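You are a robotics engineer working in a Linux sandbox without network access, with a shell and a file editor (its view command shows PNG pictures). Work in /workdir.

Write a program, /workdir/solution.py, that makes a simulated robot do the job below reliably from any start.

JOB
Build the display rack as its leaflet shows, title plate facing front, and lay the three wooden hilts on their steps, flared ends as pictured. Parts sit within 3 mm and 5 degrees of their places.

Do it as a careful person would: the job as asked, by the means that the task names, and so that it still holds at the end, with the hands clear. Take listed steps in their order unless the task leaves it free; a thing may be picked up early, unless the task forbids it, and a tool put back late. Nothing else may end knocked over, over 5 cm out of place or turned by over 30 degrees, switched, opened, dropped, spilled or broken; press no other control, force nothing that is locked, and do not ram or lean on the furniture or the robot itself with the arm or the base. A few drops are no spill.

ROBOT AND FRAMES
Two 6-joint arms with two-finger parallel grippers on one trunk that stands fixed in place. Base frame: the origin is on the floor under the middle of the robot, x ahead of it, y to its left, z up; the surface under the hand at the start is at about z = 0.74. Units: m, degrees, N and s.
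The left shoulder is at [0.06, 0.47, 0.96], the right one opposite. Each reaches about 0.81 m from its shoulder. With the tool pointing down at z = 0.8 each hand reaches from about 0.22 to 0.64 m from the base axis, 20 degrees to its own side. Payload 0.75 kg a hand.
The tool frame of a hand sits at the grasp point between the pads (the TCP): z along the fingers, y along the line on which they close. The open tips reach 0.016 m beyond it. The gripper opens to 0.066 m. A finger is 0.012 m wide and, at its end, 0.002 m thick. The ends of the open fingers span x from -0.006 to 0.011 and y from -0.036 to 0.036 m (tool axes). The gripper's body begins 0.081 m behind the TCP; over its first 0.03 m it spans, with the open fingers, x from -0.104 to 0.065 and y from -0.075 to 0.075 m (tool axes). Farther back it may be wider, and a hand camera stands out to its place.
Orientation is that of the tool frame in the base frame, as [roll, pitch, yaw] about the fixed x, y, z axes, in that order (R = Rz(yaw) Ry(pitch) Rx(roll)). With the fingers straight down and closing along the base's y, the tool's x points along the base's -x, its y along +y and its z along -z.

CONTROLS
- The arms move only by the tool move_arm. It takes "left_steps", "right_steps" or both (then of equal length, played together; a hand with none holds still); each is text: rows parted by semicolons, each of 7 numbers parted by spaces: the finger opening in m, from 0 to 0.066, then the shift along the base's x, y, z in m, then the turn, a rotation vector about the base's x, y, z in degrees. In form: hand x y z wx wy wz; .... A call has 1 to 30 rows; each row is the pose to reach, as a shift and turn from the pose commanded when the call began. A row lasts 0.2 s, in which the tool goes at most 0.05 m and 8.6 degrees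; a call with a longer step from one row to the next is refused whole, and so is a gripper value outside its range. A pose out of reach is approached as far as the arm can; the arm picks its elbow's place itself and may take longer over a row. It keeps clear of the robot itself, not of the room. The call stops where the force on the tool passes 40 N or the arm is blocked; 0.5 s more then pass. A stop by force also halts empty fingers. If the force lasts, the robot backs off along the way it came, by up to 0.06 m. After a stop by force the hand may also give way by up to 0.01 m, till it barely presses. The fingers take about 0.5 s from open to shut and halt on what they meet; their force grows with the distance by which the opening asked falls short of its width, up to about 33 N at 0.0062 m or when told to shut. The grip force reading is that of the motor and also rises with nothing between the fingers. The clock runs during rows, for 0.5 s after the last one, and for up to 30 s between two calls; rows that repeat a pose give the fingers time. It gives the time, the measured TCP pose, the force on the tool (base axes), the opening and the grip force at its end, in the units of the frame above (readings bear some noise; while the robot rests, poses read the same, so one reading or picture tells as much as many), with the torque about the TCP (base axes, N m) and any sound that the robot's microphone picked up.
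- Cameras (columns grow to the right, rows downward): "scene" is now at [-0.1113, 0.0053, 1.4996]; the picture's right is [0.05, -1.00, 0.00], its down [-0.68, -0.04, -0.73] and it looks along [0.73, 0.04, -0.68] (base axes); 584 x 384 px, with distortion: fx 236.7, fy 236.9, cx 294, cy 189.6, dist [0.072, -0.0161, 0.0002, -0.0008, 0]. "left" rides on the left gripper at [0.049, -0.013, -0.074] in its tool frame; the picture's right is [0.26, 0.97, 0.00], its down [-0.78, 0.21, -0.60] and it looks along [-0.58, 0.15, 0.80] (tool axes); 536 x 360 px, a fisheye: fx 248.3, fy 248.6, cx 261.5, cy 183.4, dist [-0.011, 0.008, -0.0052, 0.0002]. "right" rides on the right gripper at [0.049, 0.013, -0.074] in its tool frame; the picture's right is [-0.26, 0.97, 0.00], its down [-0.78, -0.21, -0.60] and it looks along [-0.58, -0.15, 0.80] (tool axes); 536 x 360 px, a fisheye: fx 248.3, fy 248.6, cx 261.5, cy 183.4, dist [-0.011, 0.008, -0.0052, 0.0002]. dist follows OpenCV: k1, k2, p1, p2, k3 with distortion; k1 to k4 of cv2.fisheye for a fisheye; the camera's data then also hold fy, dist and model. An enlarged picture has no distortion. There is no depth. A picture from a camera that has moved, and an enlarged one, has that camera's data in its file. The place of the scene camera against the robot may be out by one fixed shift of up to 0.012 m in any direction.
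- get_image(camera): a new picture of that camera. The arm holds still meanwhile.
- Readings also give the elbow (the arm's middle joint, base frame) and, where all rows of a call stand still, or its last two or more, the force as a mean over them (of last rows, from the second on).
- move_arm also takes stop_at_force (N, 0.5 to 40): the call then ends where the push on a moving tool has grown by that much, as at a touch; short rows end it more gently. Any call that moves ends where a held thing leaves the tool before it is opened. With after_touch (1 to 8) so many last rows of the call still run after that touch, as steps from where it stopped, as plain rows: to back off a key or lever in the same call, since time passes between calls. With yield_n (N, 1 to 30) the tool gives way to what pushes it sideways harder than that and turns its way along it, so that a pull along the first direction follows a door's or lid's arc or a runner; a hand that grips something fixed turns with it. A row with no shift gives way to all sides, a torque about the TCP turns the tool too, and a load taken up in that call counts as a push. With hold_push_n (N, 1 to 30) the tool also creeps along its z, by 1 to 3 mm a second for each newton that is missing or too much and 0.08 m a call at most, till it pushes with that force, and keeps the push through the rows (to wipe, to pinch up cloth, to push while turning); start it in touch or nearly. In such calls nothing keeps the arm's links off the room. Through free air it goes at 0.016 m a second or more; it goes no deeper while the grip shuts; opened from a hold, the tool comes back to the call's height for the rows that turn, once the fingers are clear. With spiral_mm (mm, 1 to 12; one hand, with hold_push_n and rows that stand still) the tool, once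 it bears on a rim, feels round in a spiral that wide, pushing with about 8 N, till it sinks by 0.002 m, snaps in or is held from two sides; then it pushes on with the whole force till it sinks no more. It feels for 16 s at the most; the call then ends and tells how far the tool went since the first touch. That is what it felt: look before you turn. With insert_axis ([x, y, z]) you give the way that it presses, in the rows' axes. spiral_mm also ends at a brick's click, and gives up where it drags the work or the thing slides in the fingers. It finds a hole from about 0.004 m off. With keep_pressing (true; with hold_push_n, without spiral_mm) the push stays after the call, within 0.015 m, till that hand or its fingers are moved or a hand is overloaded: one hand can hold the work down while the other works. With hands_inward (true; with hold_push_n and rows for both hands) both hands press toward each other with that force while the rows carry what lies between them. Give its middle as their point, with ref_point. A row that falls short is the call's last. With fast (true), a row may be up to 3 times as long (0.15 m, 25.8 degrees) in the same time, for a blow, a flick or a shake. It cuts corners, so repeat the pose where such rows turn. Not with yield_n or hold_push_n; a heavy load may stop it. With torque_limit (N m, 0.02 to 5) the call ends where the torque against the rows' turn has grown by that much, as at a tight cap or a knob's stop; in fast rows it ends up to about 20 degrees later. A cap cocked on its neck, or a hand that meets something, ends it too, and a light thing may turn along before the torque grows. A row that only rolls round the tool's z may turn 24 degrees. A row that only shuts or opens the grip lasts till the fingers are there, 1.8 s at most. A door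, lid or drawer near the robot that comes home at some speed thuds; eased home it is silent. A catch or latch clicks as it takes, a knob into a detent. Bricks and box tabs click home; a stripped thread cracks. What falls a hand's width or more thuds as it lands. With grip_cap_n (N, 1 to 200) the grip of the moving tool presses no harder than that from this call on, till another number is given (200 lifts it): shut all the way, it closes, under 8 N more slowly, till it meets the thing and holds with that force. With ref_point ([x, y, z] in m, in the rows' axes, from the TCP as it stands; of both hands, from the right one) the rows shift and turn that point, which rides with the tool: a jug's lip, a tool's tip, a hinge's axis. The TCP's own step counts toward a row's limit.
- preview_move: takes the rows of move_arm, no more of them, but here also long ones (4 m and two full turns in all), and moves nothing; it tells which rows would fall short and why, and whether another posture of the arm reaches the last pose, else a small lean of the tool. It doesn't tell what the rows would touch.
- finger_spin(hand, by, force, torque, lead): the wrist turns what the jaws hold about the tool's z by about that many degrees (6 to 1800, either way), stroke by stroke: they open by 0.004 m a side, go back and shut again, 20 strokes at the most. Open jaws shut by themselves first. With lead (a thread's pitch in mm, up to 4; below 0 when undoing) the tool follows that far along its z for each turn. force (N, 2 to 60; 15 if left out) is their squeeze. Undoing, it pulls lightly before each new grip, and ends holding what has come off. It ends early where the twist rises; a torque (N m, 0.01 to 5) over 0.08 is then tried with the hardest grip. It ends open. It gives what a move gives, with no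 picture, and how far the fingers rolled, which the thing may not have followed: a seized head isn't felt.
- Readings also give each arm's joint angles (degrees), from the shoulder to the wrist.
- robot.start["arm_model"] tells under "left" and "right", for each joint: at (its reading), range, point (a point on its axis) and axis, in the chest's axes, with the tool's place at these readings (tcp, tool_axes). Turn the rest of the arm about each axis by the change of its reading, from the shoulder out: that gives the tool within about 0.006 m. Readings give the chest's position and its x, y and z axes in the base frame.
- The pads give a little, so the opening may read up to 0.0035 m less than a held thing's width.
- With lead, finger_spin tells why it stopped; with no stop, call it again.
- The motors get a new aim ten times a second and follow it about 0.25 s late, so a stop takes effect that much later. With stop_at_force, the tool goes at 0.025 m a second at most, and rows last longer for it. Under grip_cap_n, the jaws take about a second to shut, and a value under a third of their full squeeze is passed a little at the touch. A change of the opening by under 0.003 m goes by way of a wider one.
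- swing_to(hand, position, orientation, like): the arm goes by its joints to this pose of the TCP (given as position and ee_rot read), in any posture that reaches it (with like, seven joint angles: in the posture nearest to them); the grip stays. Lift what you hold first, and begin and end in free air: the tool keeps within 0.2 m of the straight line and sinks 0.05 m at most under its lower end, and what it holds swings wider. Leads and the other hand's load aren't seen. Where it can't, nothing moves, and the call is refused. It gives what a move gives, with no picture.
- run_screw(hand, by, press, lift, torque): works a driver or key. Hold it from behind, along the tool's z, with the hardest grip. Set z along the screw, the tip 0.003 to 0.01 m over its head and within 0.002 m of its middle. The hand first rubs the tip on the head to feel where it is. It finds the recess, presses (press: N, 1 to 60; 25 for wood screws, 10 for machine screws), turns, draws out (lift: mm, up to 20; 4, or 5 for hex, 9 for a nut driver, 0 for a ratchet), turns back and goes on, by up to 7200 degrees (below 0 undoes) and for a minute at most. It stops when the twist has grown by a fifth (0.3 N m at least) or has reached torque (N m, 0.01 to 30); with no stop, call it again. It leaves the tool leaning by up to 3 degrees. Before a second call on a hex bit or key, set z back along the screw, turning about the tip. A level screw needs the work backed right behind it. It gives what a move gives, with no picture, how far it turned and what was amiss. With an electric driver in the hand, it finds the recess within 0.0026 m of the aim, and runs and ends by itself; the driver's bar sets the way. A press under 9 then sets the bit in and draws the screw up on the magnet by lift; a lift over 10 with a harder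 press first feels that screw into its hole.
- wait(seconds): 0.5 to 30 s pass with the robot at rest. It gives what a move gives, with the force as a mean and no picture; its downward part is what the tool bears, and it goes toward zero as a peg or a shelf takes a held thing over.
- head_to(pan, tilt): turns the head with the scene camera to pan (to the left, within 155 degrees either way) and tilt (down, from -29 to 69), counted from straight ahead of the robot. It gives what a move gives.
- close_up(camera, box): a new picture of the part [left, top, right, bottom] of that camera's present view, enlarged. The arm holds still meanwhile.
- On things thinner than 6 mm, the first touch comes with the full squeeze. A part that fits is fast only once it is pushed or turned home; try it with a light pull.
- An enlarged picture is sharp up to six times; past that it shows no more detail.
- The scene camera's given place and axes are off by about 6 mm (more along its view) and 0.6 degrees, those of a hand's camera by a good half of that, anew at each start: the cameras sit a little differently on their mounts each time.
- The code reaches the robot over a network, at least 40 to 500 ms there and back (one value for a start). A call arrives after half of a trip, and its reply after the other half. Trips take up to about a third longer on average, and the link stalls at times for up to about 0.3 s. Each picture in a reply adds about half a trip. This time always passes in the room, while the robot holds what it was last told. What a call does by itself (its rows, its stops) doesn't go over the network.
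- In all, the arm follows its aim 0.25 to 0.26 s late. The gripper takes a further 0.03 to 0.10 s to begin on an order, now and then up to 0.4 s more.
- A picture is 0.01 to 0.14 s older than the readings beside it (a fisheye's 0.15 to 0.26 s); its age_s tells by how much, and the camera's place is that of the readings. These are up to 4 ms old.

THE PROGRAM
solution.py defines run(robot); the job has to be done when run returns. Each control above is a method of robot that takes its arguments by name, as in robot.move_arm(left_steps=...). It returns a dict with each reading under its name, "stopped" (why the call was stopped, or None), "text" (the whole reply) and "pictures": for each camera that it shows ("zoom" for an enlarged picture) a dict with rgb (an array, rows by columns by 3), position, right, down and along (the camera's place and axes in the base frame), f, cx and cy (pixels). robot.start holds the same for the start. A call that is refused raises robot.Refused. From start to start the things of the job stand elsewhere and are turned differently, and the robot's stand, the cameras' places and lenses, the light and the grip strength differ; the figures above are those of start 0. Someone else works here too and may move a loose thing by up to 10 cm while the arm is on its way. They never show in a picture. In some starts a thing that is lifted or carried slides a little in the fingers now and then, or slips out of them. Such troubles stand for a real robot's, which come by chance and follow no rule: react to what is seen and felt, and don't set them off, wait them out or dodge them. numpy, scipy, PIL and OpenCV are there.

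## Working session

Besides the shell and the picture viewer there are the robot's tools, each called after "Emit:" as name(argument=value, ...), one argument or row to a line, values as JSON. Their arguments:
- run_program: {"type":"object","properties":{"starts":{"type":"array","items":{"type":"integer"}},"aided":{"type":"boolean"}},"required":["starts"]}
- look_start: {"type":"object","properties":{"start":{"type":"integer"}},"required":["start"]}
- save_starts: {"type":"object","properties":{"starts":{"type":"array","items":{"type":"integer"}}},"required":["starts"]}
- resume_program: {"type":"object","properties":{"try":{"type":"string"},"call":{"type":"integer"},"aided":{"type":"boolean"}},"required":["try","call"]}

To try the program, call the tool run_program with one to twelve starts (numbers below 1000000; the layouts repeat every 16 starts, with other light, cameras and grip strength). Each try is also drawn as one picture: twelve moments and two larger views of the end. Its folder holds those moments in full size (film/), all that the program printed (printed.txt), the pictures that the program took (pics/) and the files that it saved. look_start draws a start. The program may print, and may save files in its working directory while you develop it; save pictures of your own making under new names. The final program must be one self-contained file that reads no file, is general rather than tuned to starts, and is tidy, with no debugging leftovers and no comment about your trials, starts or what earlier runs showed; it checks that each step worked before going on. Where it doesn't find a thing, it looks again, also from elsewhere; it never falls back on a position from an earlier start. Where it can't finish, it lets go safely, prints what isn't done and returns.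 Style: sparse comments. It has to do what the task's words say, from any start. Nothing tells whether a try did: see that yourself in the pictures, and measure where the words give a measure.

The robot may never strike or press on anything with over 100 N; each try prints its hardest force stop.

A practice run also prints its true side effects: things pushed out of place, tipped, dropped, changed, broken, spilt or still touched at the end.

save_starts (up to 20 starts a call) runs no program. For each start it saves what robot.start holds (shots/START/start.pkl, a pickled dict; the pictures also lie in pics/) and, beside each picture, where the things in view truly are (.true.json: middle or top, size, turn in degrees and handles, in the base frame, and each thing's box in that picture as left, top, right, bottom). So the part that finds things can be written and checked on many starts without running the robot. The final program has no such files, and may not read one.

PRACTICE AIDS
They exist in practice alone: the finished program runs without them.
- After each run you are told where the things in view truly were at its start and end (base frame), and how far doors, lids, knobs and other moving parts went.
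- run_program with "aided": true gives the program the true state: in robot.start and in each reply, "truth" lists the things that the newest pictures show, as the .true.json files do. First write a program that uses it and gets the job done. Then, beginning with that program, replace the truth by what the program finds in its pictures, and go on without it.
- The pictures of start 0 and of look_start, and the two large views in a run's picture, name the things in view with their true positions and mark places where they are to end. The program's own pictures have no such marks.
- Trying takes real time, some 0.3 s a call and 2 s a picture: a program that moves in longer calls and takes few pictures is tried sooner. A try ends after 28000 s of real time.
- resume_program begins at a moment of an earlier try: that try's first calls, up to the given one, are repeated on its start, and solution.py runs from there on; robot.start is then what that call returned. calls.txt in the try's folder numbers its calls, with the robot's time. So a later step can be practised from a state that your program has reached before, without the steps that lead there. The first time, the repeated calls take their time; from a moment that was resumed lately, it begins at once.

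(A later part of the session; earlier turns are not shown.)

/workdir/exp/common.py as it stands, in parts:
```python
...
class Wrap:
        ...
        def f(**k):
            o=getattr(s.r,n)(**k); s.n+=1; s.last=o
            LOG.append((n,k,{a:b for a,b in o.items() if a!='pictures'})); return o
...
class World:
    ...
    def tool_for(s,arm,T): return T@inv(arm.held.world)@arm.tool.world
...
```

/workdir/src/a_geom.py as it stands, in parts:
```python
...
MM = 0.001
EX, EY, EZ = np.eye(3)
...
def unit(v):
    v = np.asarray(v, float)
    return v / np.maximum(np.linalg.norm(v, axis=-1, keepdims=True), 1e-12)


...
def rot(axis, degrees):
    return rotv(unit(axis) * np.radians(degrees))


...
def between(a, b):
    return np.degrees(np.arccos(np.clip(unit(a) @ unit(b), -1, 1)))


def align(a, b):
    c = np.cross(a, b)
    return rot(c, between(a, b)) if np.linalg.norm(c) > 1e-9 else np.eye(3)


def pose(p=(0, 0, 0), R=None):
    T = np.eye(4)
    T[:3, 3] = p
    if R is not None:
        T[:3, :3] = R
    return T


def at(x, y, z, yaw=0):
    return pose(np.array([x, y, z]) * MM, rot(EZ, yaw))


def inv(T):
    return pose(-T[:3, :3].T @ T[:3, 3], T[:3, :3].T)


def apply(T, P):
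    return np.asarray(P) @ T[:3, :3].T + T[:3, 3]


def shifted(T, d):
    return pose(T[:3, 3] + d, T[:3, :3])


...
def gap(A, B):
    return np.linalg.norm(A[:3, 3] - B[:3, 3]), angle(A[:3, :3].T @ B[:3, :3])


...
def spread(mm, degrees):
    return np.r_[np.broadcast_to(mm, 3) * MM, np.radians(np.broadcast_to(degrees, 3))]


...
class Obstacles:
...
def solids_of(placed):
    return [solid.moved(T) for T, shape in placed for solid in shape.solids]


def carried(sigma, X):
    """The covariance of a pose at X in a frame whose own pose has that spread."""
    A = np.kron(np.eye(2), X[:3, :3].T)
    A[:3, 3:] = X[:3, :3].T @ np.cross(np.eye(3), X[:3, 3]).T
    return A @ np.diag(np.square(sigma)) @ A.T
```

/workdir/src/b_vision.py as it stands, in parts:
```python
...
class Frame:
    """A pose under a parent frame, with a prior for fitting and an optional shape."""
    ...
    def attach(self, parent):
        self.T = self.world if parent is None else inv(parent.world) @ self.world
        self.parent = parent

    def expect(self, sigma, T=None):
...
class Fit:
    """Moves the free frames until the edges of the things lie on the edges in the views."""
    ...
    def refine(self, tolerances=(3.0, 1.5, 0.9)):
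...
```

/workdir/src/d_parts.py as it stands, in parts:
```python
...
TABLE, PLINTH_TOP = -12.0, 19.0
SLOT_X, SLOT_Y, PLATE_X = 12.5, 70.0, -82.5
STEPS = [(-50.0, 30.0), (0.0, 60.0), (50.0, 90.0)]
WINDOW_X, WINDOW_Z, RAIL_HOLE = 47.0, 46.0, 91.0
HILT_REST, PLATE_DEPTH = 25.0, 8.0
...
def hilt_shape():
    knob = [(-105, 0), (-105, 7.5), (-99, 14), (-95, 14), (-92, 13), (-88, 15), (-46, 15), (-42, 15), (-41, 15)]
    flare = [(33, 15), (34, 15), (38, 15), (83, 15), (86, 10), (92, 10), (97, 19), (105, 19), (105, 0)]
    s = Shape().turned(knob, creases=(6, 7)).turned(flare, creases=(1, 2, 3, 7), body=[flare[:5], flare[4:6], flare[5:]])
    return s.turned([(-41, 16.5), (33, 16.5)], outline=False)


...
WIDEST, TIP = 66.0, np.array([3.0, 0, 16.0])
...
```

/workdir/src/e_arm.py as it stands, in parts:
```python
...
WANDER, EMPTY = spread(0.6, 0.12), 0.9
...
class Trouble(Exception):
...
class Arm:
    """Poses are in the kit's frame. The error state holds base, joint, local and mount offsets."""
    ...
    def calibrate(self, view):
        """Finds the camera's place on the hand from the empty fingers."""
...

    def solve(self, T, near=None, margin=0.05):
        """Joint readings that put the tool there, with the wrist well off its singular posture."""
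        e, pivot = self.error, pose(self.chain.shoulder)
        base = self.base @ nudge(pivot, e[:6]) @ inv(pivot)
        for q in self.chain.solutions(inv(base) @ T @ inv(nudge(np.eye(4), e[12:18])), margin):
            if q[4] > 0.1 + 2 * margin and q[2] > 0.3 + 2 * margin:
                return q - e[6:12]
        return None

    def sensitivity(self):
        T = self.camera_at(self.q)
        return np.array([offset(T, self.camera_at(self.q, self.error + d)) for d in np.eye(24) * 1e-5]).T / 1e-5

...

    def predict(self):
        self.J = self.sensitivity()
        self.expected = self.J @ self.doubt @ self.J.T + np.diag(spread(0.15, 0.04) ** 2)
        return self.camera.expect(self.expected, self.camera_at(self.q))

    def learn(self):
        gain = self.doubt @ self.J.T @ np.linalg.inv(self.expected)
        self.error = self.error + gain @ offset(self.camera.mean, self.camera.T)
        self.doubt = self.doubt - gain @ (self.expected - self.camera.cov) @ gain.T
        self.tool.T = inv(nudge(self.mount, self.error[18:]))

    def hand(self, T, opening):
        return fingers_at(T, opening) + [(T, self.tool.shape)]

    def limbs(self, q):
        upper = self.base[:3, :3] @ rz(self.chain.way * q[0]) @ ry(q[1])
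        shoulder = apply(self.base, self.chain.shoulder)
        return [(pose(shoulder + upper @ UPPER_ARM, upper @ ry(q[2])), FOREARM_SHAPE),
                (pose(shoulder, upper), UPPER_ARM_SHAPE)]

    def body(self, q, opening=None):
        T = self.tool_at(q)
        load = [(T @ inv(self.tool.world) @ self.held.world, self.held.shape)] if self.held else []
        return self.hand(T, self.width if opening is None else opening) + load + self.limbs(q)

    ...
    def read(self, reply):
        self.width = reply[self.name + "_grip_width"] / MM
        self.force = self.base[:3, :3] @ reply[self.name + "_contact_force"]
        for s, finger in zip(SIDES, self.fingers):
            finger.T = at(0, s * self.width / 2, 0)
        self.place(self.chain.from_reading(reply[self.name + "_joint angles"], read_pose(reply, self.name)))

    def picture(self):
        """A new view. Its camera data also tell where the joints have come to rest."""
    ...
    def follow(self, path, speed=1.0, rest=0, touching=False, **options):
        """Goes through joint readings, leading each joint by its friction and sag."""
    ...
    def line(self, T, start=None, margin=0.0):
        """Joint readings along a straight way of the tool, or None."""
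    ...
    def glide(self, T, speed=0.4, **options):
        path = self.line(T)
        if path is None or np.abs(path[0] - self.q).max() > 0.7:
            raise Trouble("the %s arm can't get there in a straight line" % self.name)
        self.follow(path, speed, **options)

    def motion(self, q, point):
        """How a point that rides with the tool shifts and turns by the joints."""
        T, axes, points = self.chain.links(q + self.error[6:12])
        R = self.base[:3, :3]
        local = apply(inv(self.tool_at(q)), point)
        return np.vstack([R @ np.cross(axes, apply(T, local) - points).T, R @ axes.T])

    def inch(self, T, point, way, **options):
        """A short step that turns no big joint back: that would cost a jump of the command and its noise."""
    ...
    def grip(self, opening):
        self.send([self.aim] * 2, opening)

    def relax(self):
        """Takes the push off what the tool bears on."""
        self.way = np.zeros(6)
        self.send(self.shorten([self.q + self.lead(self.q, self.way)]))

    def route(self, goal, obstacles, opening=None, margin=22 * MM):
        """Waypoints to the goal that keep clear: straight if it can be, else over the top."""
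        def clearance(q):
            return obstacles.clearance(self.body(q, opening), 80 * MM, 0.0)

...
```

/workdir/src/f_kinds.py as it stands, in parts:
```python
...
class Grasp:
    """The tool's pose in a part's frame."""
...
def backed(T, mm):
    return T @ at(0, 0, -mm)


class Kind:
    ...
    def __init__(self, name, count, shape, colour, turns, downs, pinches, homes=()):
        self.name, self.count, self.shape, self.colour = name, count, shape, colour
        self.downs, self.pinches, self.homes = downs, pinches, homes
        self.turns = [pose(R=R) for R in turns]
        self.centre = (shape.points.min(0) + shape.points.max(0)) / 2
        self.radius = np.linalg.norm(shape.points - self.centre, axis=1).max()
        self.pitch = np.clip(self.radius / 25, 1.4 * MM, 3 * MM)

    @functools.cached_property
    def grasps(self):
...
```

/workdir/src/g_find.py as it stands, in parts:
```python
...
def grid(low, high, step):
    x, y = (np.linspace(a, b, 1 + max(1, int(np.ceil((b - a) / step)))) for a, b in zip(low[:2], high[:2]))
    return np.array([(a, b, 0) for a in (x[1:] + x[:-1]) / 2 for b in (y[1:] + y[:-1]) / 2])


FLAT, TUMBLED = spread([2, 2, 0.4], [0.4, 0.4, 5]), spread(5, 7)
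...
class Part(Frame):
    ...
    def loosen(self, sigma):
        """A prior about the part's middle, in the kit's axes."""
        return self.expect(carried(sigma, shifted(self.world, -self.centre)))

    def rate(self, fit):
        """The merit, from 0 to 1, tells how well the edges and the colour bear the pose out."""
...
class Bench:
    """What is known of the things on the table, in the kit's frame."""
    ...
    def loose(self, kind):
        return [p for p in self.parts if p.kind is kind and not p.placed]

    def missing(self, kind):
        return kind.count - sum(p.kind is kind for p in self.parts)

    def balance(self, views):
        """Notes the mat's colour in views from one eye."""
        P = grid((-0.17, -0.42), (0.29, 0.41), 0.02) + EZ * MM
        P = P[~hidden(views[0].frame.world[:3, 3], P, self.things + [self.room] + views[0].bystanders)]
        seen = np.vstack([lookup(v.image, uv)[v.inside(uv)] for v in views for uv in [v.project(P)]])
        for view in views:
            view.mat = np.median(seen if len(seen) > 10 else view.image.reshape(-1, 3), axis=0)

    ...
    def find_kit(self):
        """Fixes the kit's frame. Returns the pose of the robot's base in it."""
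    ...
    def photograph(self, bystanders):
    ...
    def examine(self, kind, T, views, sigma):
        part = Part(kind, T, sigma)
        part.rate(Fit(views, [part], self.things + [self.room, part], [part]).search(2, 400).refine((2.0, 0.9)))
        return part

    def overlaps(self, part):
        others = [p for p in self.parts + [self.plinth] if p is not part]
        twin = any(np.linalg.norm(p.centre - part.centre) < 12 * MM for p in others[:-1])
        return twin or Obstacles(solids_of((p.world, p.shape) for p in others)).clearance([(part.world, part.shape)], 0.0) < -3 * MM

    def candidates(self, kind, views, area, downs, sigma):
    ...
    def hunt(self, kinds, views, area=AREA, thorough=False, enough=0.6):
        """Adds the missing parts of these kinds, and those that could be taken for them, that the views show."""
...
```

```bash
cd /workdir && python3 - <<'E'
p='src/g_find.py'; s=open(p).read()
s=s.replace("""        others = [p for p in self.parts + [self.plinth] if p is not part]
        twin = any(np.linalg.norm(p.centre - part.centre) < 12 * MM for p in others[:-1])
        return twin or Obstacles(solids_of((p.world, p.shape) for p in others)).clearance([(part.world, part.shape)], 0.0) < -3 * MM
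""","""        others = Obstacles(solids_of((p.world, p.shape) for p in self.parts + [self.plinth]))
        twin = any(np.linalg.norm(p.centre - part.centre) < 12 * MM for p in self.parts)
        return twin or others.clearance([(part.world, part.shape)], 0.0) < -3 * MM
""")
open(p,'w').write(s)
p='src/d_parts.py'; s=open(p).read()
s=s.replace("creases=(1, 2, 3, 7)","creases=(1, 2)")
open(p,'w').write(s)
E
cat > src/h_plan.py <<'E'


# ---------------------------------------------------------------- the leaflet's steps

class Goal:
    """A seat on a host. The nose, a point of the part, goes in first and so many mm deep."""

    way, firm, leaves = -EZ, True, True

    def __init__(self, name, kind, host, seat, depth, nose=(0, 0, 0)):
        self.name, self.kind, self.host, self.seat = name, kind, host, seat
        self.depth, self.nose, self.part = depth, np.array(nose) * MM, None

    @property
    def world(self):
        return self.host.part.world @ self.seat

    def before(self, mm, aside=0.0):
        """The part's pose with its nose that far short of the hole."""
        return shifted(self.world, aside - self.way * (self.depth + mm) * MM)

    def error(self, T):
        """How far the nose is short of its seat and how far aside, in mm."""
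        d = (apply(T, self.nose) - apply(self.world, self.nose)) / MM
        return -d @ self.way, d - self.way * (d @ self.way)

    def name_sides(self, part):
        """Of the poses that look the same, gives the part the one nearest to the seat."""
        part.T = part.T @ min(self.kind.turns, key=lambda S: gap(part.world @ S, self.world)[1])

    def engaged(self, part):
        T = min((part.world @ S for S in self.kind.turns), key=lambda T: gap(T, self.world)[1])
        short, aside = self.error(T)
        return -40 < short < self.depth - 3 and np.linalg.norm(aside) < 3 and gap(T, self.world)[1] < 12

    def met(self, part):
        centre = apply(self.world, self.kind.centre)
        return np.linalg.norm(part.centre - centre) < 2 * MM and between(part.world[:3, 2], self.world[:3, 2]) < 3.5


class Window(Goal):
    """The rail on the line through both windows, with its middle at y; it enters the window at the end of the line."""

    way, firm = EY, False

    def __init__(self, name, kind, uprights, index, y):
        face = (2 * index - 1) * SLOT_Y - 9.5
        super().__init__(name, kind, uprights[index], None, y + 116 - face, (116, 0, 0))
        self.uprights, self.y, self.leaves = uprights, y, index == 0

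    @property
    def world(self):
        a, b = (apply(u.part.world, np.array([WINDOW_X, 0, WINDOW_Z]) * MM) for u in self.uprights)
        return pose((a + b) / 2, align(EY, b - a)) @ at(0, self.y, 0, 90)

    def engaged(self, part):
        d = (part.centre - self.world[:3, 3]) / MM
        return np.hypot(d[0], d[2]) < 12 and -120 < d[1] + self.y + 40 and abs(part.world[1, 0]) > 0.98

    def met(self, part):
        short = (self.world[1, 3] - part.centre[1]) / MM
        return self.engaged(part) and (short < 12 if self.y else abs(short) < 0.8)


def leaflet(kinds, plinth):
    upright, rail, peg, saddle, plate, *hilts = kinds
    names = {-1: "right", 1: "left"}
    base = Goal("plinth", None, None, None, 0)
    base.part = plinth
    uprights = [Goal(names[j] + " upright", upright, base, at(SLOT_X, j * SLOT_Y, PLINTH_TOP), 15, (0, 0, -15)) for j in SIDES]
    rails = [Window("rail in the first window", rail, uprights, 0, -68), Window("rail", rail, uprights, 1, 0)]
    pegs = [Goal(names[j] + " peg", peg, rails[1], at(j * RAIL_HOLE, 0, 6.8 - 20.2), 20.2) for j in SIDES]
    saddles = [Goal("%s saddle of step %d" % (names[j], k + 1), saddle, host, at(STEPS[k][0], 0, STEPS[k][1]), 10.3, (0, 0, -10.3))
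               for j, host in zip(SIDES, uprights) for k in (2, 1, 0)]
    title = Goal("title plate", plate, base, at(PLATE_X, 0, PLINTH_TOP - PLATE_DEPTH), PLATE_DEPTH)
    laid = [Goal(kind.name, kind, base, at(SLOT_X + x, 0, PLINTH_TOP + z + HILT_REST) @ pose(R=rot(EX, 90)), 9)
            for kind, (x, z) in zip(hilts, STEPS)]
    return uprights + rails + pegs + saddles + [title] + laid


# ---------------------------------------------------------------- choosing arms and grasps

HANDOVER, NEVER = 2.5, np.inf
BACK_OFF = 45.0


def tight(obstacles, placed):
    room = obstacles.clearance(placed, 10 * MM, -0.6 * MM) / MM
    return (3 / (room + 1)) ** 2 if room > -0.6 else NEVER


def strain(arm, T):
    """The cost of a posture: a stretched arm and a straight wrist are hard to steer."""
    q = arm.solve(T, margin=0.02)
    if q is None:
        return NEVER
    limits = np.minimum(q - arm.chain.low, arm.chain.high - q)
    return (0.5 / max(q[2] - 0.2, 0.05)) ** 2 + (0.3 / max(q[4], 0.05)) ** 2 + 3 * np.exp(-limits.min() / 0.08)


def cheapest(options, exact, bound=NEVER, most=40):
    """Of pairs of a lower bound and an item, the one whose exact cost is least."""
    best = (bound, None)
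    for low, item in sorted(options, key=lambda o: o[0])[:most]:
        if low >= best[0]:
            break
        cost, result = exact(low, item, best[0])
        if cost < best[0]:
            best = (cost, result)
    return best if best[1] is not None else (NEVER, None)


class Planner:
    """Finds the way of a part to one goal: a first grasp, then as many hand-overs as it takes."""

    def __init__(self, bench, arms, goal):
        self.bench, self.arms, self.goal, self.kind = bench, arms, goal, goal.kind
        self.scene = self.obstacles([p for p in bench.loose(goal.kind) if p.parent is not None or goal.engaged(p)])
        self.known = {}

    def obstacles(self, without):
        things = self.bench.things + [self.bench.room]
        return Obstacles(solids_of((t.world, t.shape) for t in things if t not in without))

    def remembered(self, key, work):
        if key not in self.known:
            self.known[key] = work()
        return self.known[key]

    def crowding(self, arm, obstacles, T, grasp):
        q = arm.solve(T, margin=0.02)
        cost = tight(obstacles, arm.hand(T, grasp.opening - 4) + arm.limbs(q))
        return cost + (0.3 * tight(obstacles, arm.hand(backed(T, 20), grasp.opening)) if cost < NEVER else 0)

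    def placing(self, arm, grasp):
        """The cost of setting the part in with this grasp, and which of its like turns to use."""
        goal, seat, high = self.goal, self.goal.world, self.goal.before(16)
        options = []
        for S in self.kind.turns:
            T = seat @ S @ grasp.T
            cost = strain(arm, T)
            if cost < NEVER:
                eye = T @ arm.mount
                sight = unit(apply(seat, goal.nose) - eye[:3, 3])
                cost = max(cost, strain(arm, high @ S @ grasp.T)) + 1.5 * (1 - abs(sight @ goal.way)) ** 2
                options.append((grasp.cost + cost + 3 * max(eye[2, 2] + 0.3, 0) + 0.1 * strain(arm, backed(T, 30)), S))

        def exact(low, S, _):
            cost = self.crowding(arm, self.scene, seat @ S @ grasp.T, grasp)
            if cost < NEVER:
                cost = max(cost, tight(self.scene, arm.hand(high @ S @ grasp.T, grasp.width)))
            return low + cost, S

        return cheapest([o for o in options if o[0] < NEVER], exact, most=12)

    def onward(self, arm, grasp, passes, bound=NEVER):
        """The cost from here on, and either the turn for the goal or the hand-over that comes next."""
        direct = self.remembered((arm, grasp), lambda: self.placing(arm, grasp))
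        if passes == 0 or min(direct[0], bound) < HANDOVER + 1:
            return direct
        taker, mine = self.arms[-arm.side], grasp.T
        options = []
        for other in self.kind.grasps:
            rest = self.onward(taker, other, 0)[0] if passes == 1 else HANDOVER + 1 + other.cost
            for S in self.kind.turns[::1 + len(self.kind.turns) // 12] if rest < NEVER else ():
                T = S @ other.T
                apart = np.linalg.norm(apply(T, TIP * MM) - apply(mine, TIP * MM))
                spread_ = between(T[:3, 2], mine[:3, 2])
                if apart > 9 * MM and (spread_ > 55 or apart > 0.1):
                    options.append((HANDOVER + rest + ((spread_ - 105) / 90) ** 2, (other, S, rest)))
        giver = Obstacles(solids_of(arm.hand(mine, grasp.width + 6) + arm.hand(backed(mine, 15), grasp.opening)[:2]))

        def exact(low, item, best):
            other, S, rest = item
            turned = other.turned(S)
            cost = low + tight(giver, taker.hand(turned.T, other.opening - 4))
            if cost < best and passes > 1:
                cost += self.remembered((taker, other, 1), lambda: self.onward(taker, other, 1))[0] - rest
            if cost >= best:
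                return NEVER, None
            more, X = self.meeting(arm, grasp, taker, turned)
            return cost + more, (X, turned)

        handed = cheapest(options, exact, min(direct[0], bound), most=250 if passes == 1 else 60)
        return min(direct, handed, key=lambda plan: plan[0])

    def meeting(self, giver, grasp, taker, other):
        """Where in the air the part can change hands."""
        a, b = grasp.T, other.T
        across = unit(apply(a, [0, 0, -0.2]) - apply(b, [0, 0, -0.2])) * giver.side
        middle = (a[:3, 3] + b[:3, 3]) / 2
        front = apply(giver.base, [0.37, 0, 0])
        place = np.array([min(front[0], -0.02), front[1], 0.13 + self.kind.radius * 0.6])
        options = []
        for roll, yaw in itertools.product(range(0, 360, 20), (-25, 0, 25)):
            R = rot(EZ, yaw) @ rot(EY, roll) @ align(across, EY)
            X = pose(place - R @ middle, R)
            eyes = (X @ a @ giver.mount)[2, 2], (X @ b @ taker.mount)[2, 2]
            if max(eyes) < 0.3:
                cost = strain(giver, X @ a)
                cost += strain(taker, X @ b) if cost < NEVER else 0
                if cost < NEVER and max(strain(giver, backed(X @ a, BACK_OFF)), strain(taker, backed(X @ b, BACK_OFF))) < NEVER:
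                    options.append((0.5 * cost + sum(max(e + 0.5, 0) for e in eyes), X))

        def exact(low, X, _):
            bodies = [arm.hand(X @ T, 40) + arm.limbs(arm.solve(X @ T, margin=0.02)) for arm, T in ((giver, a), (taker, b))]
            clear = self.scene.clearance(bodies[0] + bodies[1] + [(X, self.kind.shape)], 25 * MM, 20 * MM) > 20 * MM
            clear = clear and Obstacles(solids_of(bodies[0][2:])).clearance(bodies[1][3:], 25 * MM, 20 * MM) > 20 * MM
            return (low if clear else NEVER), X

        return cheapest(options, exact, most=8)

    def fetch(self, parts):
        """The arm, the part and the grasp to begin with."""
        options = []
        for part in parts:
            engaged, around = self.goal.engaged(part), self.obstacles([part])
            if engaged:
                self.goal.name_sides(part)
            awkward = 3.0 * (len(parts) > 1 and part.world[2, 2] < 0.9) + 20 * engaged
            for arm, grasp in itertools.product(self.arms.values(), self.kind.grasps):
                picks = []
                for S in self.kind.turns:
                    T = part.world @ S @ grasp.T
                    cost = strain(arm, T) if T[2, 2] < 0.1 else NEVER
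                    if cost < NEVER:
                        cost += 0.2 * strain(arm, backed(T, BACK_OFF)) + 3 * max((T @ arm.mount)[2, 2] + 0.3, 0)
                        cost += 0.2 * strain(arm, self.goal.world @ S @ grasp.T if engaged else shifted(T, 0.04 * EZ))
                        picks.append((0.6 * cost + 3 * sum(gap(T, M)[1] < 25 for M in part.misses), S))

                def exact(low, S, _):
                    return low + self.crowding(arm, around, part.world @ S @ grasp.T, grasp), S

                for cost, S in [cheapest([p], exact) for p in picks] if engaged else [cheapest(picks, exact, most=8)]:
                    if cost < NEVER:
                        options.append((cost - awkward, arm, part, grasp, S, engaged))

        def sliding(arm, grasp, S):
            T = self.goal.world @ S @ grasp.T
            cost = grasp.cost + strain(arm, T)
            return cost + self.crowding(arm, self.scene, T, grasp) if cost < NEVER else NEVER

        best = (NEVER, None)
        for passes in range(3):
            def total(low, option, bound):
                cost, arm, part, grasp, S, engaged = option
                if engaged:
                    return cost + sliding(arm, grasp, S), (arm, part, grasp.turned(S))
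                return low - (HANDOVER + 1) * passes + self.onward(arm, grasp, passes, bound - low + (HANDOVER + 1) * passes)[0], (arm, part, grasp.turned(S))

            bounded = [(o[0] + (HANDOVER + 1) * passes + 0.5 * o[3].cost * (passes > 0), o) for o in options]
            best = min(best, cheapest(bounded, total, best[0], most=(2000, 25, 6)[passes]), key=lambda plan: plan[0])
        if best[1] is None:
            raise Trouble("no grasp takes the %s to its place" % self.kind.name)
        return best[1]
E
cat > src/i_job.py <<'E'


# ---------------------------------------------------------------- the job

SEATED = spread(0.3, 0.25)
SNUG, SLID = spread([1.2, 0.4, 1.2], [1.0, 3, 1.0]), spread([6, 0.6, 6], [2, 13, 2])
DOWN = np.diag([-1.0, 1, -1])


class Job:
    def __init__(self, robot):
        self.robot, self.bench = robot, Bench(robot)
        self.arms = {side: Arm(robot, side) for side in SIDES}
        self.goals = leaflet(self.bench.kinds, self.bench.plinth)

    # -- getting about

    def obstacles(self, arm):
        other = self.arms[-arm.side]
        things = [t for t in self.bench.things + [self.bench.room] if t is not arm.held]
        return Obstacles(solids_of([(t.world, t.shape) for t in things] + other.body(other.q)))

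    def go(self, arm, T, opening=None):
        q = arm.solve(T, margin=0.0)
        if q is None:
            raise Trouble("the %s arm doesn't reach that far" % arm.name)
        arm.follow(arm.route(q, self.obstacles(arm), opening), opening=opening)

    def park(self, arm):
        if np.abs(arm.q - arm.rest).max() > 0.2:
            arm.follow(arm.route(arm.rest, self.obstacles(arm)))

    def move_by(self, arm, *shifts, **options):
        """Takes the first of these shifts that the arm can make."""
        for shift in shifts:
            T = shifted(arm.tool.world, shift)
            if arm.line(T) is not None:
                return arm.glide(T, **options)

    def withdraw(self, arm):
        back = -arm.tool.world[:3, 2]
        self.move_by(arm, back * BACK_OFF * MM, back * 25 * MM, 30 * MM * EZ, touching=True)

    # -- seeing

    def silhouette(self, arm):
        return [Frame(T, shape=shape, grow=2 * MM) for T, shape in arm.hand(arm.tool.world, arm.width) + arm.limbs(arm.q)]

    def look(self, arm, parts=(), hosts=()):
        """Fits the camera, the parts within their priors and the hosts within their play."""
        bench = self.bench
        view = arm.picture()
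        view.bystanders = arm.fingers + self.silhouette(self.arms[-arm.side])
        things, blockers = bench.things, bench.things + [bench.room]
        fixed = [t for t in things if t not in parts]
        for doubt in (1, 9):
            arm.predict(doubt)
            fit = Fit([view], fixed, blockers, [arm.camera])
            if np.sqrt(np.diag(arm.expected)[:3].max()) > 1.5 * MM:
                fit.search()
            quality, count = fit.refine().quality()
            if quality > 0.45 or count < 150:
                break
        if quality < 0.45:
            arm.predict()
        for part in parts:
            Fit([view], [part], blockers, [part]).search(3, 800)
        for host in hosts:
            host.expect(SEATED if host.parent else spread([0.4, 0.4, 0.02], [0.01, 0.01, 0.1]))
        fit = Fit([view], things, blockers, [arm.camera] * (quality >= 0.45) + list(parts) + list(hosts)).refine()
        if quality >= 0.45:
            arm.learn()
        bench.balance([view])
        for part in parts:
            part.rate(fit)
        return fit

    def look_at_held(self, arm, hosts=()):
        part = arm.held
        start, found = part.T, []
        for sigma in (SNUG, SLID):
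            part.expect(carried(sigma, inv(arm.tool.T @ pose(TIP * MM)) @ start), start)
            if found:
                part.rate(Fit(views, [part], self.bench.things + [self.bench.room], [part]).search(4, 3000).refine())
            else:
                views = self.look(arm, [part], hosts).views
            found.append((part.merit - 0.05 * len(found), part.T))
            if part.merit > 0.62:
                break
        part.merit, part.T = max(found, key=lambda f: f[0])

    def survey(self, kinds, **options):
        for arm in self.arms.values():
            self.park(arm)
        views = self.bench.photograph([f for arm in self.arms.values() for f in self.silhouette(arm)])
        self.bench.hunt(kinds, views, **options)
        return views

    def get_bearings(self):
        for arm in self.arms.values():
            arm.rest = arm.solve(pose([0.2, 0.62 * arm.side, 1.08], DOWN))
            arm.follow([arm.rest])
        base = self.bench.find_kit()
        for arm in self.arms.values():
            arm.base = base
            arm.place(arm.q)
        self.survey(self.bench.kinds)
        for arm in self.arms.values():
            for x, y, yaw, tilt in ((-0.12, 0.2, 0, 5), (-0.06, 0.26, 80, 20), (-0.1, 0.13, -80, -20)):
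                T = pose([x, y * arm.side, 0.2], rot(EZ, yaw * arm.side) @ rot(EY, -tilt) @ DOWN)
                if arm.solve(T) is not None:
                    self.go(arm, T)
                    view = self.look(arm).views[0]
                    if arm.mount_quality < 0.85:
                        arm.calibrate(view)
            self.park(arm)

    def search(self, kind):
        """Looks for a part: from the head, then from above with the hands."""
        bench = self.bench
        views = self.survey([kind])
        if not bench.loose(kind):
            bench.hunt([kind], views, thorough=True, enough=0.55)
        spots = sorted(grid((-0.26, -0.5), (0.24, 0.52), 0.17), key=lambda p: np.linalg.norm(p[:2] - kind.last_seen[:2]))
        for spot in spots:
            if bench.loose(kind):
                return
            for arm in sorted(self.arms.values(), key=lambda a: -a.side * spot[1]):
                T = self.vantage(arm, spot)
                if T is not None:
                    self.park(self.arms[-arm.side])
                    self.go(arm, T, WIDEST)
                    bench.hunt([kind], self.look(arm).views, spot[:2] + [[-0.11], [0.11]], thorough=True, enough=0.55)
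                    break
        if not bench.loose(kind):
            raise Trouble("no %s is to be found" % kind.name)

    def vantage(self, arm, spot, distance=0.25):
        """A pose of the tool from which the camera looks down on the spot."""
        options, obstacles = [], self.obstacles(arm)
        for yaw, lean in itertools.product(range(0, 360, 30), (-40, -20, 0, 20)):
            R = rot(EZ, yaw) @ rot(EX, 180 + lean)
            T = pose(spot, R) @ pose(-distance * unit([0, -0.25, 1])) @ arm.tool.T
            options.append((0.3 * strain(arm, T) + ((lean + 14) / 25) ** 2, T))

        def exact(low, T, _):
            return (low if obstacles.clearance(arm.body(arm.solve(T, margin=0.02), WIDEST)) > 25 * MM else NEVER), T

        return cheapest(options, exact)[1]

    def sight(self, arm, part):
        """Whether a loose part still lies as it did. If not, the view is searched for it."""
        bench, before = self.bench, part.world
        part.loosen(spread(2.5, 3))
        views = self.look(arm, [part]).views
        if part.merit < 0.6:
            bench.parts.remove(part)
            again = bench.examine(part.kind, before, views, TUMBLED)
            count = len(bench.parts)
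            bench.hunt([part.kind], views, part.centre[:2] + [[-0.12], [0.12]], thorough=True,
                       enough=max(0.5, part.merit + 0.04, again.merit + 0.02))
            if any(np.linalg.norm(p.centre - part.centre) < part.kind.radius for p in bench.parts[count:]):
                return False
            if again.merit > part.merit + 0.03:
                part.T, part.merit = again.T, again.merit
            if part.merit < 0.45 or not bench.missing(part.kind):
                bench.refuted.append(part)
                return False
            bench.parts.append(part)
        distance, turn = gap(before @ pose(part.kind.centre), part.world @ pose(part.kind.centre))
        return distance < 8 * MM and turn < 10

    # -- taking and giving

    def close_on(self, arm, part, grasp):
        for back in (9, 3, 0):
            arm.glide(backed(part.world @ grasp.T, back), rest=back == 0)
        T = part.world @ grasp.T
        arm.grip(0)
        if not EMPTY < arm.width or abs(arm.width - grasp.width + 1) > 5:
            part.misses.append(T)
            arm.grip(grasp.opening)
            self.withdraw(arm)
            raise Trouble("the %s wasn't caught" % part.name)
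        between_fingers = inv(arm.tool.world) @ T
        part.parent, part.T = arm.camera, arm.tool.T @ pose(between_fingers[:3, 3] * [1, 0, 1]) @ inv(grasp.T)
        arm.held = part

    def pick(self, arm, part, grasp, lift):
        self.park(self.arms[-arm.side])
        part.kind.last_seen = part.centre
        self.go(arm, backed(part.world @ grasp.T, BACK_OFF), grasp.opening)
        if not self.sight(arm, part):
            return
        arm.glide(backed(part.world @ grasp.T, 20))
        self.look(arm, [part.loosen(spread(1, 1))])
        self.close_on(arm, part, grasp)
        if lift:
            self.move_by(arm, 22 * MM * EZ, 12 * MM * EZ, speed=0.25, touching=True)
            self.move_by(arm, 50 * MM * EZ, 25 * MM * EZ)
        self.look_at_held(arm)

    def let_go(self, arm, by=10):
        part, arm.held = arm.held, None
        if part.parent is arm.camera:
            part.attach(None)
        arm.relax()
        arm.grip(min(arm.width + by, WIDEST))
        self.withdraw(arm)

    def hand_over(self, giver, X, grasp):
        taker, part = self.arms[-giver.side], giver.held
        self.park(taker)
        self.go(giver, giver.tool_for(X))
        self.look_at_held(giver)
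        self.go(taker, backed(part.world @ grasp.T, BACK_OFF), grasp.opening)
        for back in (20, None):
            self.look(taker)
            giver.camera.expect(spread(1.5, 0.6))
            self.look(taker, [part.loosen(spread(1.5, 1))])
            if back:
                taker.glide(backed(part.world @ grasp.T, back))
        self.close_on(taker, part, grasp)
        self.let_go(giver, 14)
        self.park(giver)
        self.look_at_held(taker)
        return taker

    def put_down(self, arm):
        """Lays what the hand holds on a free spot, to be found and taken anew."""
        part, obstacles = arm.held, self.obstacles(arm)
        low = (part.shape.points @ part.world[2, :3]).min()
        options = []
        for spot, yaw in itertools.product(grid((-0.17, -0.41), (0.16, 0.41), 0.04), (0, -40, 40)):
            R = rot(EZ, yaw) @ part.world[:3, :3]
            X = pose(spot - R @ part.kind.centre * [1, 1, 0] + EZ * (3 * MM - low), R)
            options.append((strain(arm, arm.tool_for(X)) + 2 * strain(arm, arm.tool_for(shifted(X, 0.05 * EZ))), X))

        def exact(cost, X, _):
            body = arm.hand(arm.tool_for(X), arm.width + 10) + [(shifted(X, 7 * MM * EZ), part.shape)]
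            return cost + 3 * tight(obstacles, body), X

        X = cheapest(options, exact, most=300)[1]
        if X is not None:
            self.go(arm, arm.tool_for(shifted(X, 0.05 * EZ)))
            arm.glide(arm.tool_for(shifted(X, -3 * MM * EZ)), 0.25, touching=True)
        self.let_go(arm)
        self.bench.parts.remove(part)
        part.kind.last_seen = part.centre

    # -- setting in

    def slant(self, arm, goal):
        """A sideways drift for the approach that keeps the big joints turning one way and the part clear."""
        q, obstacles = arm.solve(arm.tool_for(goal.before(0)), margin=0.0), self.obstacles(arm)
        if q is None:
            raise Trouble("the %s arm doesn't reach the place" % arm.name)
        rates = np.linalg.inv(arm.motion(q, apply(goal.before(0), goal.nose)))[:3, :3]

        def worth(u):
            margin = np.abs(rates @ (goal.way - u)) / np.linalg.norm(np.cross(rates, goal.way), axis=1)
            X = goal.before(14, 14 * MM * u)
            room = obstacles.clearance([(X, goal.kind.shape)] + arm.hand(arm.tool_for(X), arm.width), 5 * MM)
            return min(margin.min(), 0.2) + 0.08 * room / MM

        return max((0.22 * rot(goal.way, a) @ EX for a in range(0, 360, 30)), key=worth)

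    def hosts(self, goal):
        return [goal.host.part]

    def enter(self, arm, goal):
        """Tries until the nose is in the hole, aiming where the misses so far make it likeliest."""
        part, way = arm.held, goal.way
        steps = np.arange(-2.4, 2.5, 0.2)
        places = np.array([a * EX + b * np.cross(way, EX) for a in steps for b in steps])
        catch = 0.8 * np.exp(-0.5 * (np.linalg.norm(places[:, None] - places, axis=2) / 0.6) ** 4)
        belief = (1 + (places ** 2).sum(1) / 0.3) ** -2.5
        top = 14 if goal.leaves else 9
        u = self.slant(arm, goal) * goal.leaves
        for _ in range(14):
            aim = places[np.argmax(catch @ belief)]

            def stop(mm):
                return arm.tool_for(goal.before(mm, (aim + u * max(mm - 1.5, 0)) * MM))

            arm.glide(stop(top), touching=True)
            arm.glide(stop(top / 2 + 0.5), 0.15, rest=1)
            self.look_at_held(arm, self.hosts(goal))
            if part.merit < 0.35:
                raise Trouble("the %s can't be seen in the fingers" % part.name)
            for mm in (4, 1.8, 0.9):
                arm.inch(stop(mm), apply(part.world, goal.nose), way)
                aside = goal.error(part.world)[1]
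                if mm < 2 and np.linalg.norm(aside - aim) < 0.35:
                    break
            if np.linalg.norm(aside - aim) > 1.0:
                continue
            arm.inch(stop(-4.5 if goal.firm else -9), apply(part.world, goal.nose), way, touching=True)
            if goal.error(part.world)[0] < goal.depth - (1.6 if goal.firm else 6):
                return
            belief = belief * (1 - catch[np.argmin(np.linalg.norm(places - aside, axis=1))])
        raise Trouble("the %s doesn't go in" % part.name)

    def drive_home(self, arm, goal):
        part = arm.held
        for push in (4, 6, 8):
            short = goal.error(part.world)[0]
            if goal.firm:
                self.move_by(arm, goal.way * (short + push) * MM, speed=0.1, touching=True)
                arm.relax()
            else:
                arm.glide(arm.tool_for(shifted(goal.world, -goal.way * min(short, 3) * MM)), 0.2, touching=True)
                self.look_at_held(arm, self.hosts(goal))
                for _ in range(4):
                    if abs(goal.error(part.world)[0]) > 0.3:
                        self.move_by(arm, goal.way * goal.error(part.world)[0] * MM, speed=0.1, rest=1)
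            self.look_at_held(arm, self.hosts(goal))
            if abs(goal.error(part.world)[0]) < (1.5 if goal.firm else 0.5):
                return True
        return not goal.firm

    def set_in(self, arm, goal):
        part = arm.held
        if not goal.engaged(part):
            self.go(arm, arm.tool_for(goal.before(35)) if arm.solve(arm.tool_for(goal.before(35))) is not None
                    else arm.tool_for(goal.before(20)))
            self.look_at_held(arm, self.hosts(goal))
        for _ in range(3):
            if goal.error(part.world)[0] > goal.depth - 3:
                self.enter(arm, goal)
            if self.drive_home(arm, goal):
                break
            arm.glide(arm.tool_for(goal.before(8)), touching=True)
        else:
            raise Trouble("the %s jams" % part.name)
        self.let_go(arm)
        self.look(arm, [part.loosen(spread(1.2, 1.5))], self.hosts(goal))

    # -- the steps

    def advance(self, goal):
        """Does what comes next for this goal. Returns whether it is met."""
        bench = self.bench
        arm = next((a for a in self.arms.values() if a.held), None)
        if arm is None:
            if not bench.loose(goal.kind):
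                self.search(goal.kind)
            arm, part, grasp = Planner(bench, self.arms, goal).fetch(bench.loose(goal.kind))
            self.pick(arm, part, grasp, lift=not goal.engaged(part))
            return False
        part = arm.held
        if not goal.engaged(part):
            grasp = Grasp(inv(part.world) @ arm.tool.world, arm.width + 1)
            planner = Planner(bench, self.arms, goal)
            plan = planner.onward(arm, grasp, 1)[1]
            plan = planner.onward(arm, grasp, 2)[1] if plan is None else plan
            if plan is None:
                self.put_down(arm)
                return False
            if isinstance(plan, tuple):
                self.hand_over(arm, *plan)
                return False
            part.T = part.T @ inv(plan)
        self.park(self.arms[-arm.side])
        self.set_in(arm, goal)
        if part.merit < 0.4:
            bench.parts.remove(part)
        return part.merit >= 0.4 and goal.met(part) and self.book(goal, part)

    def book(self, goal, part):
        goal.part = part
        if not isinstance(goal, Window) or not goal.y:
            part.placed = True
            part.attach(goal.host.part if goal.firm else self.bench.plinth)
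        return True

    def recover(self, give_up):
        for arm in self.arms.values():
            if arm.held and arm.width < EMPTY:
                arm.held.kind.last_seen = arm.held.centre
                self.bench.parts.remove(arm.held)
                arm.held = None
                arm.grip(30)
            if arm.held and give_up:
                self.put_down(arm)

    def achieve(self, goal):
        troubles = 0
        for _ in range(25):
            try:
                if self.advance(goal):
                    return
            except Trouble as trouble:
                print("%s: %s" % (goal.name, trouble))
                troubles += 1
                if troubles > 6:
                    break
                self.recover(troubles % 2 == 0)
        raise Trouble("the %s isn't in place" % goal.name)

    def work(self):
        self.get_bearings()
        for goal in self.goals:
            self.achieve(goal)
        for arm in self.arms.values():
            self.park(arm)


def run(robot):
    job = Job(robot)
    try:
        job.work()
        print("The rack is built.")
    except Trouble as trouble:
        print("Stopped, since %s. Not done: %s." % (trouble, ", ".join(g.name for g in job.goals if g.part is None)))
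E
python3 - <<'E'
p='/workdir/src/e_arm.py'; s=open(p).read()
s=s.replace("""    def predict(self):
        self.J = self.sensitivity()
        self.expected = self.J @ self.doubt @ self.J.T + np.diag(spread(0.15, 0.04) ** 2)
""","""    def predict(self, widen=1):
        self.J = self.sensitivity()
        self.expected = widen * (self.J @ self.doubt @ self.J.T + np.diag(spread(0.15, 0.04) ** 2))
""")
s=s.replace("""    def solve(self, T, near=None, margin=0.05):""","""    def tool_for(self, X):
        \"\"\"The tool's pose that puts the held part at X.\"\"\"
        return X @ inv(self.held.T) @ self.tool.T

    def solve(self, T, margin=0.05):""")
s=s.replace("load = [(T @ inv(self.tool.world) @ self.held.world, self.held.shape)]","load = [(T @ inv(self.tool.world) @ self.held.world, self.held.shape)]")
open(p,'w').write(s)
p='/workdir/src/f_kinds.py'; s=open(p).read()
s=s.replace("        self.pitch = np.clip(self.radius / 25, 1.4 * MM, 3 * MM)\n","        self.pitch = np.clip(self.radius / 25, 1.4 * MM, 3 * MM)\n        self.last_seen = np.array([0, 0.35, 0])\n")
open(p,'w').write(s)
E
```

```text
(no output)
```

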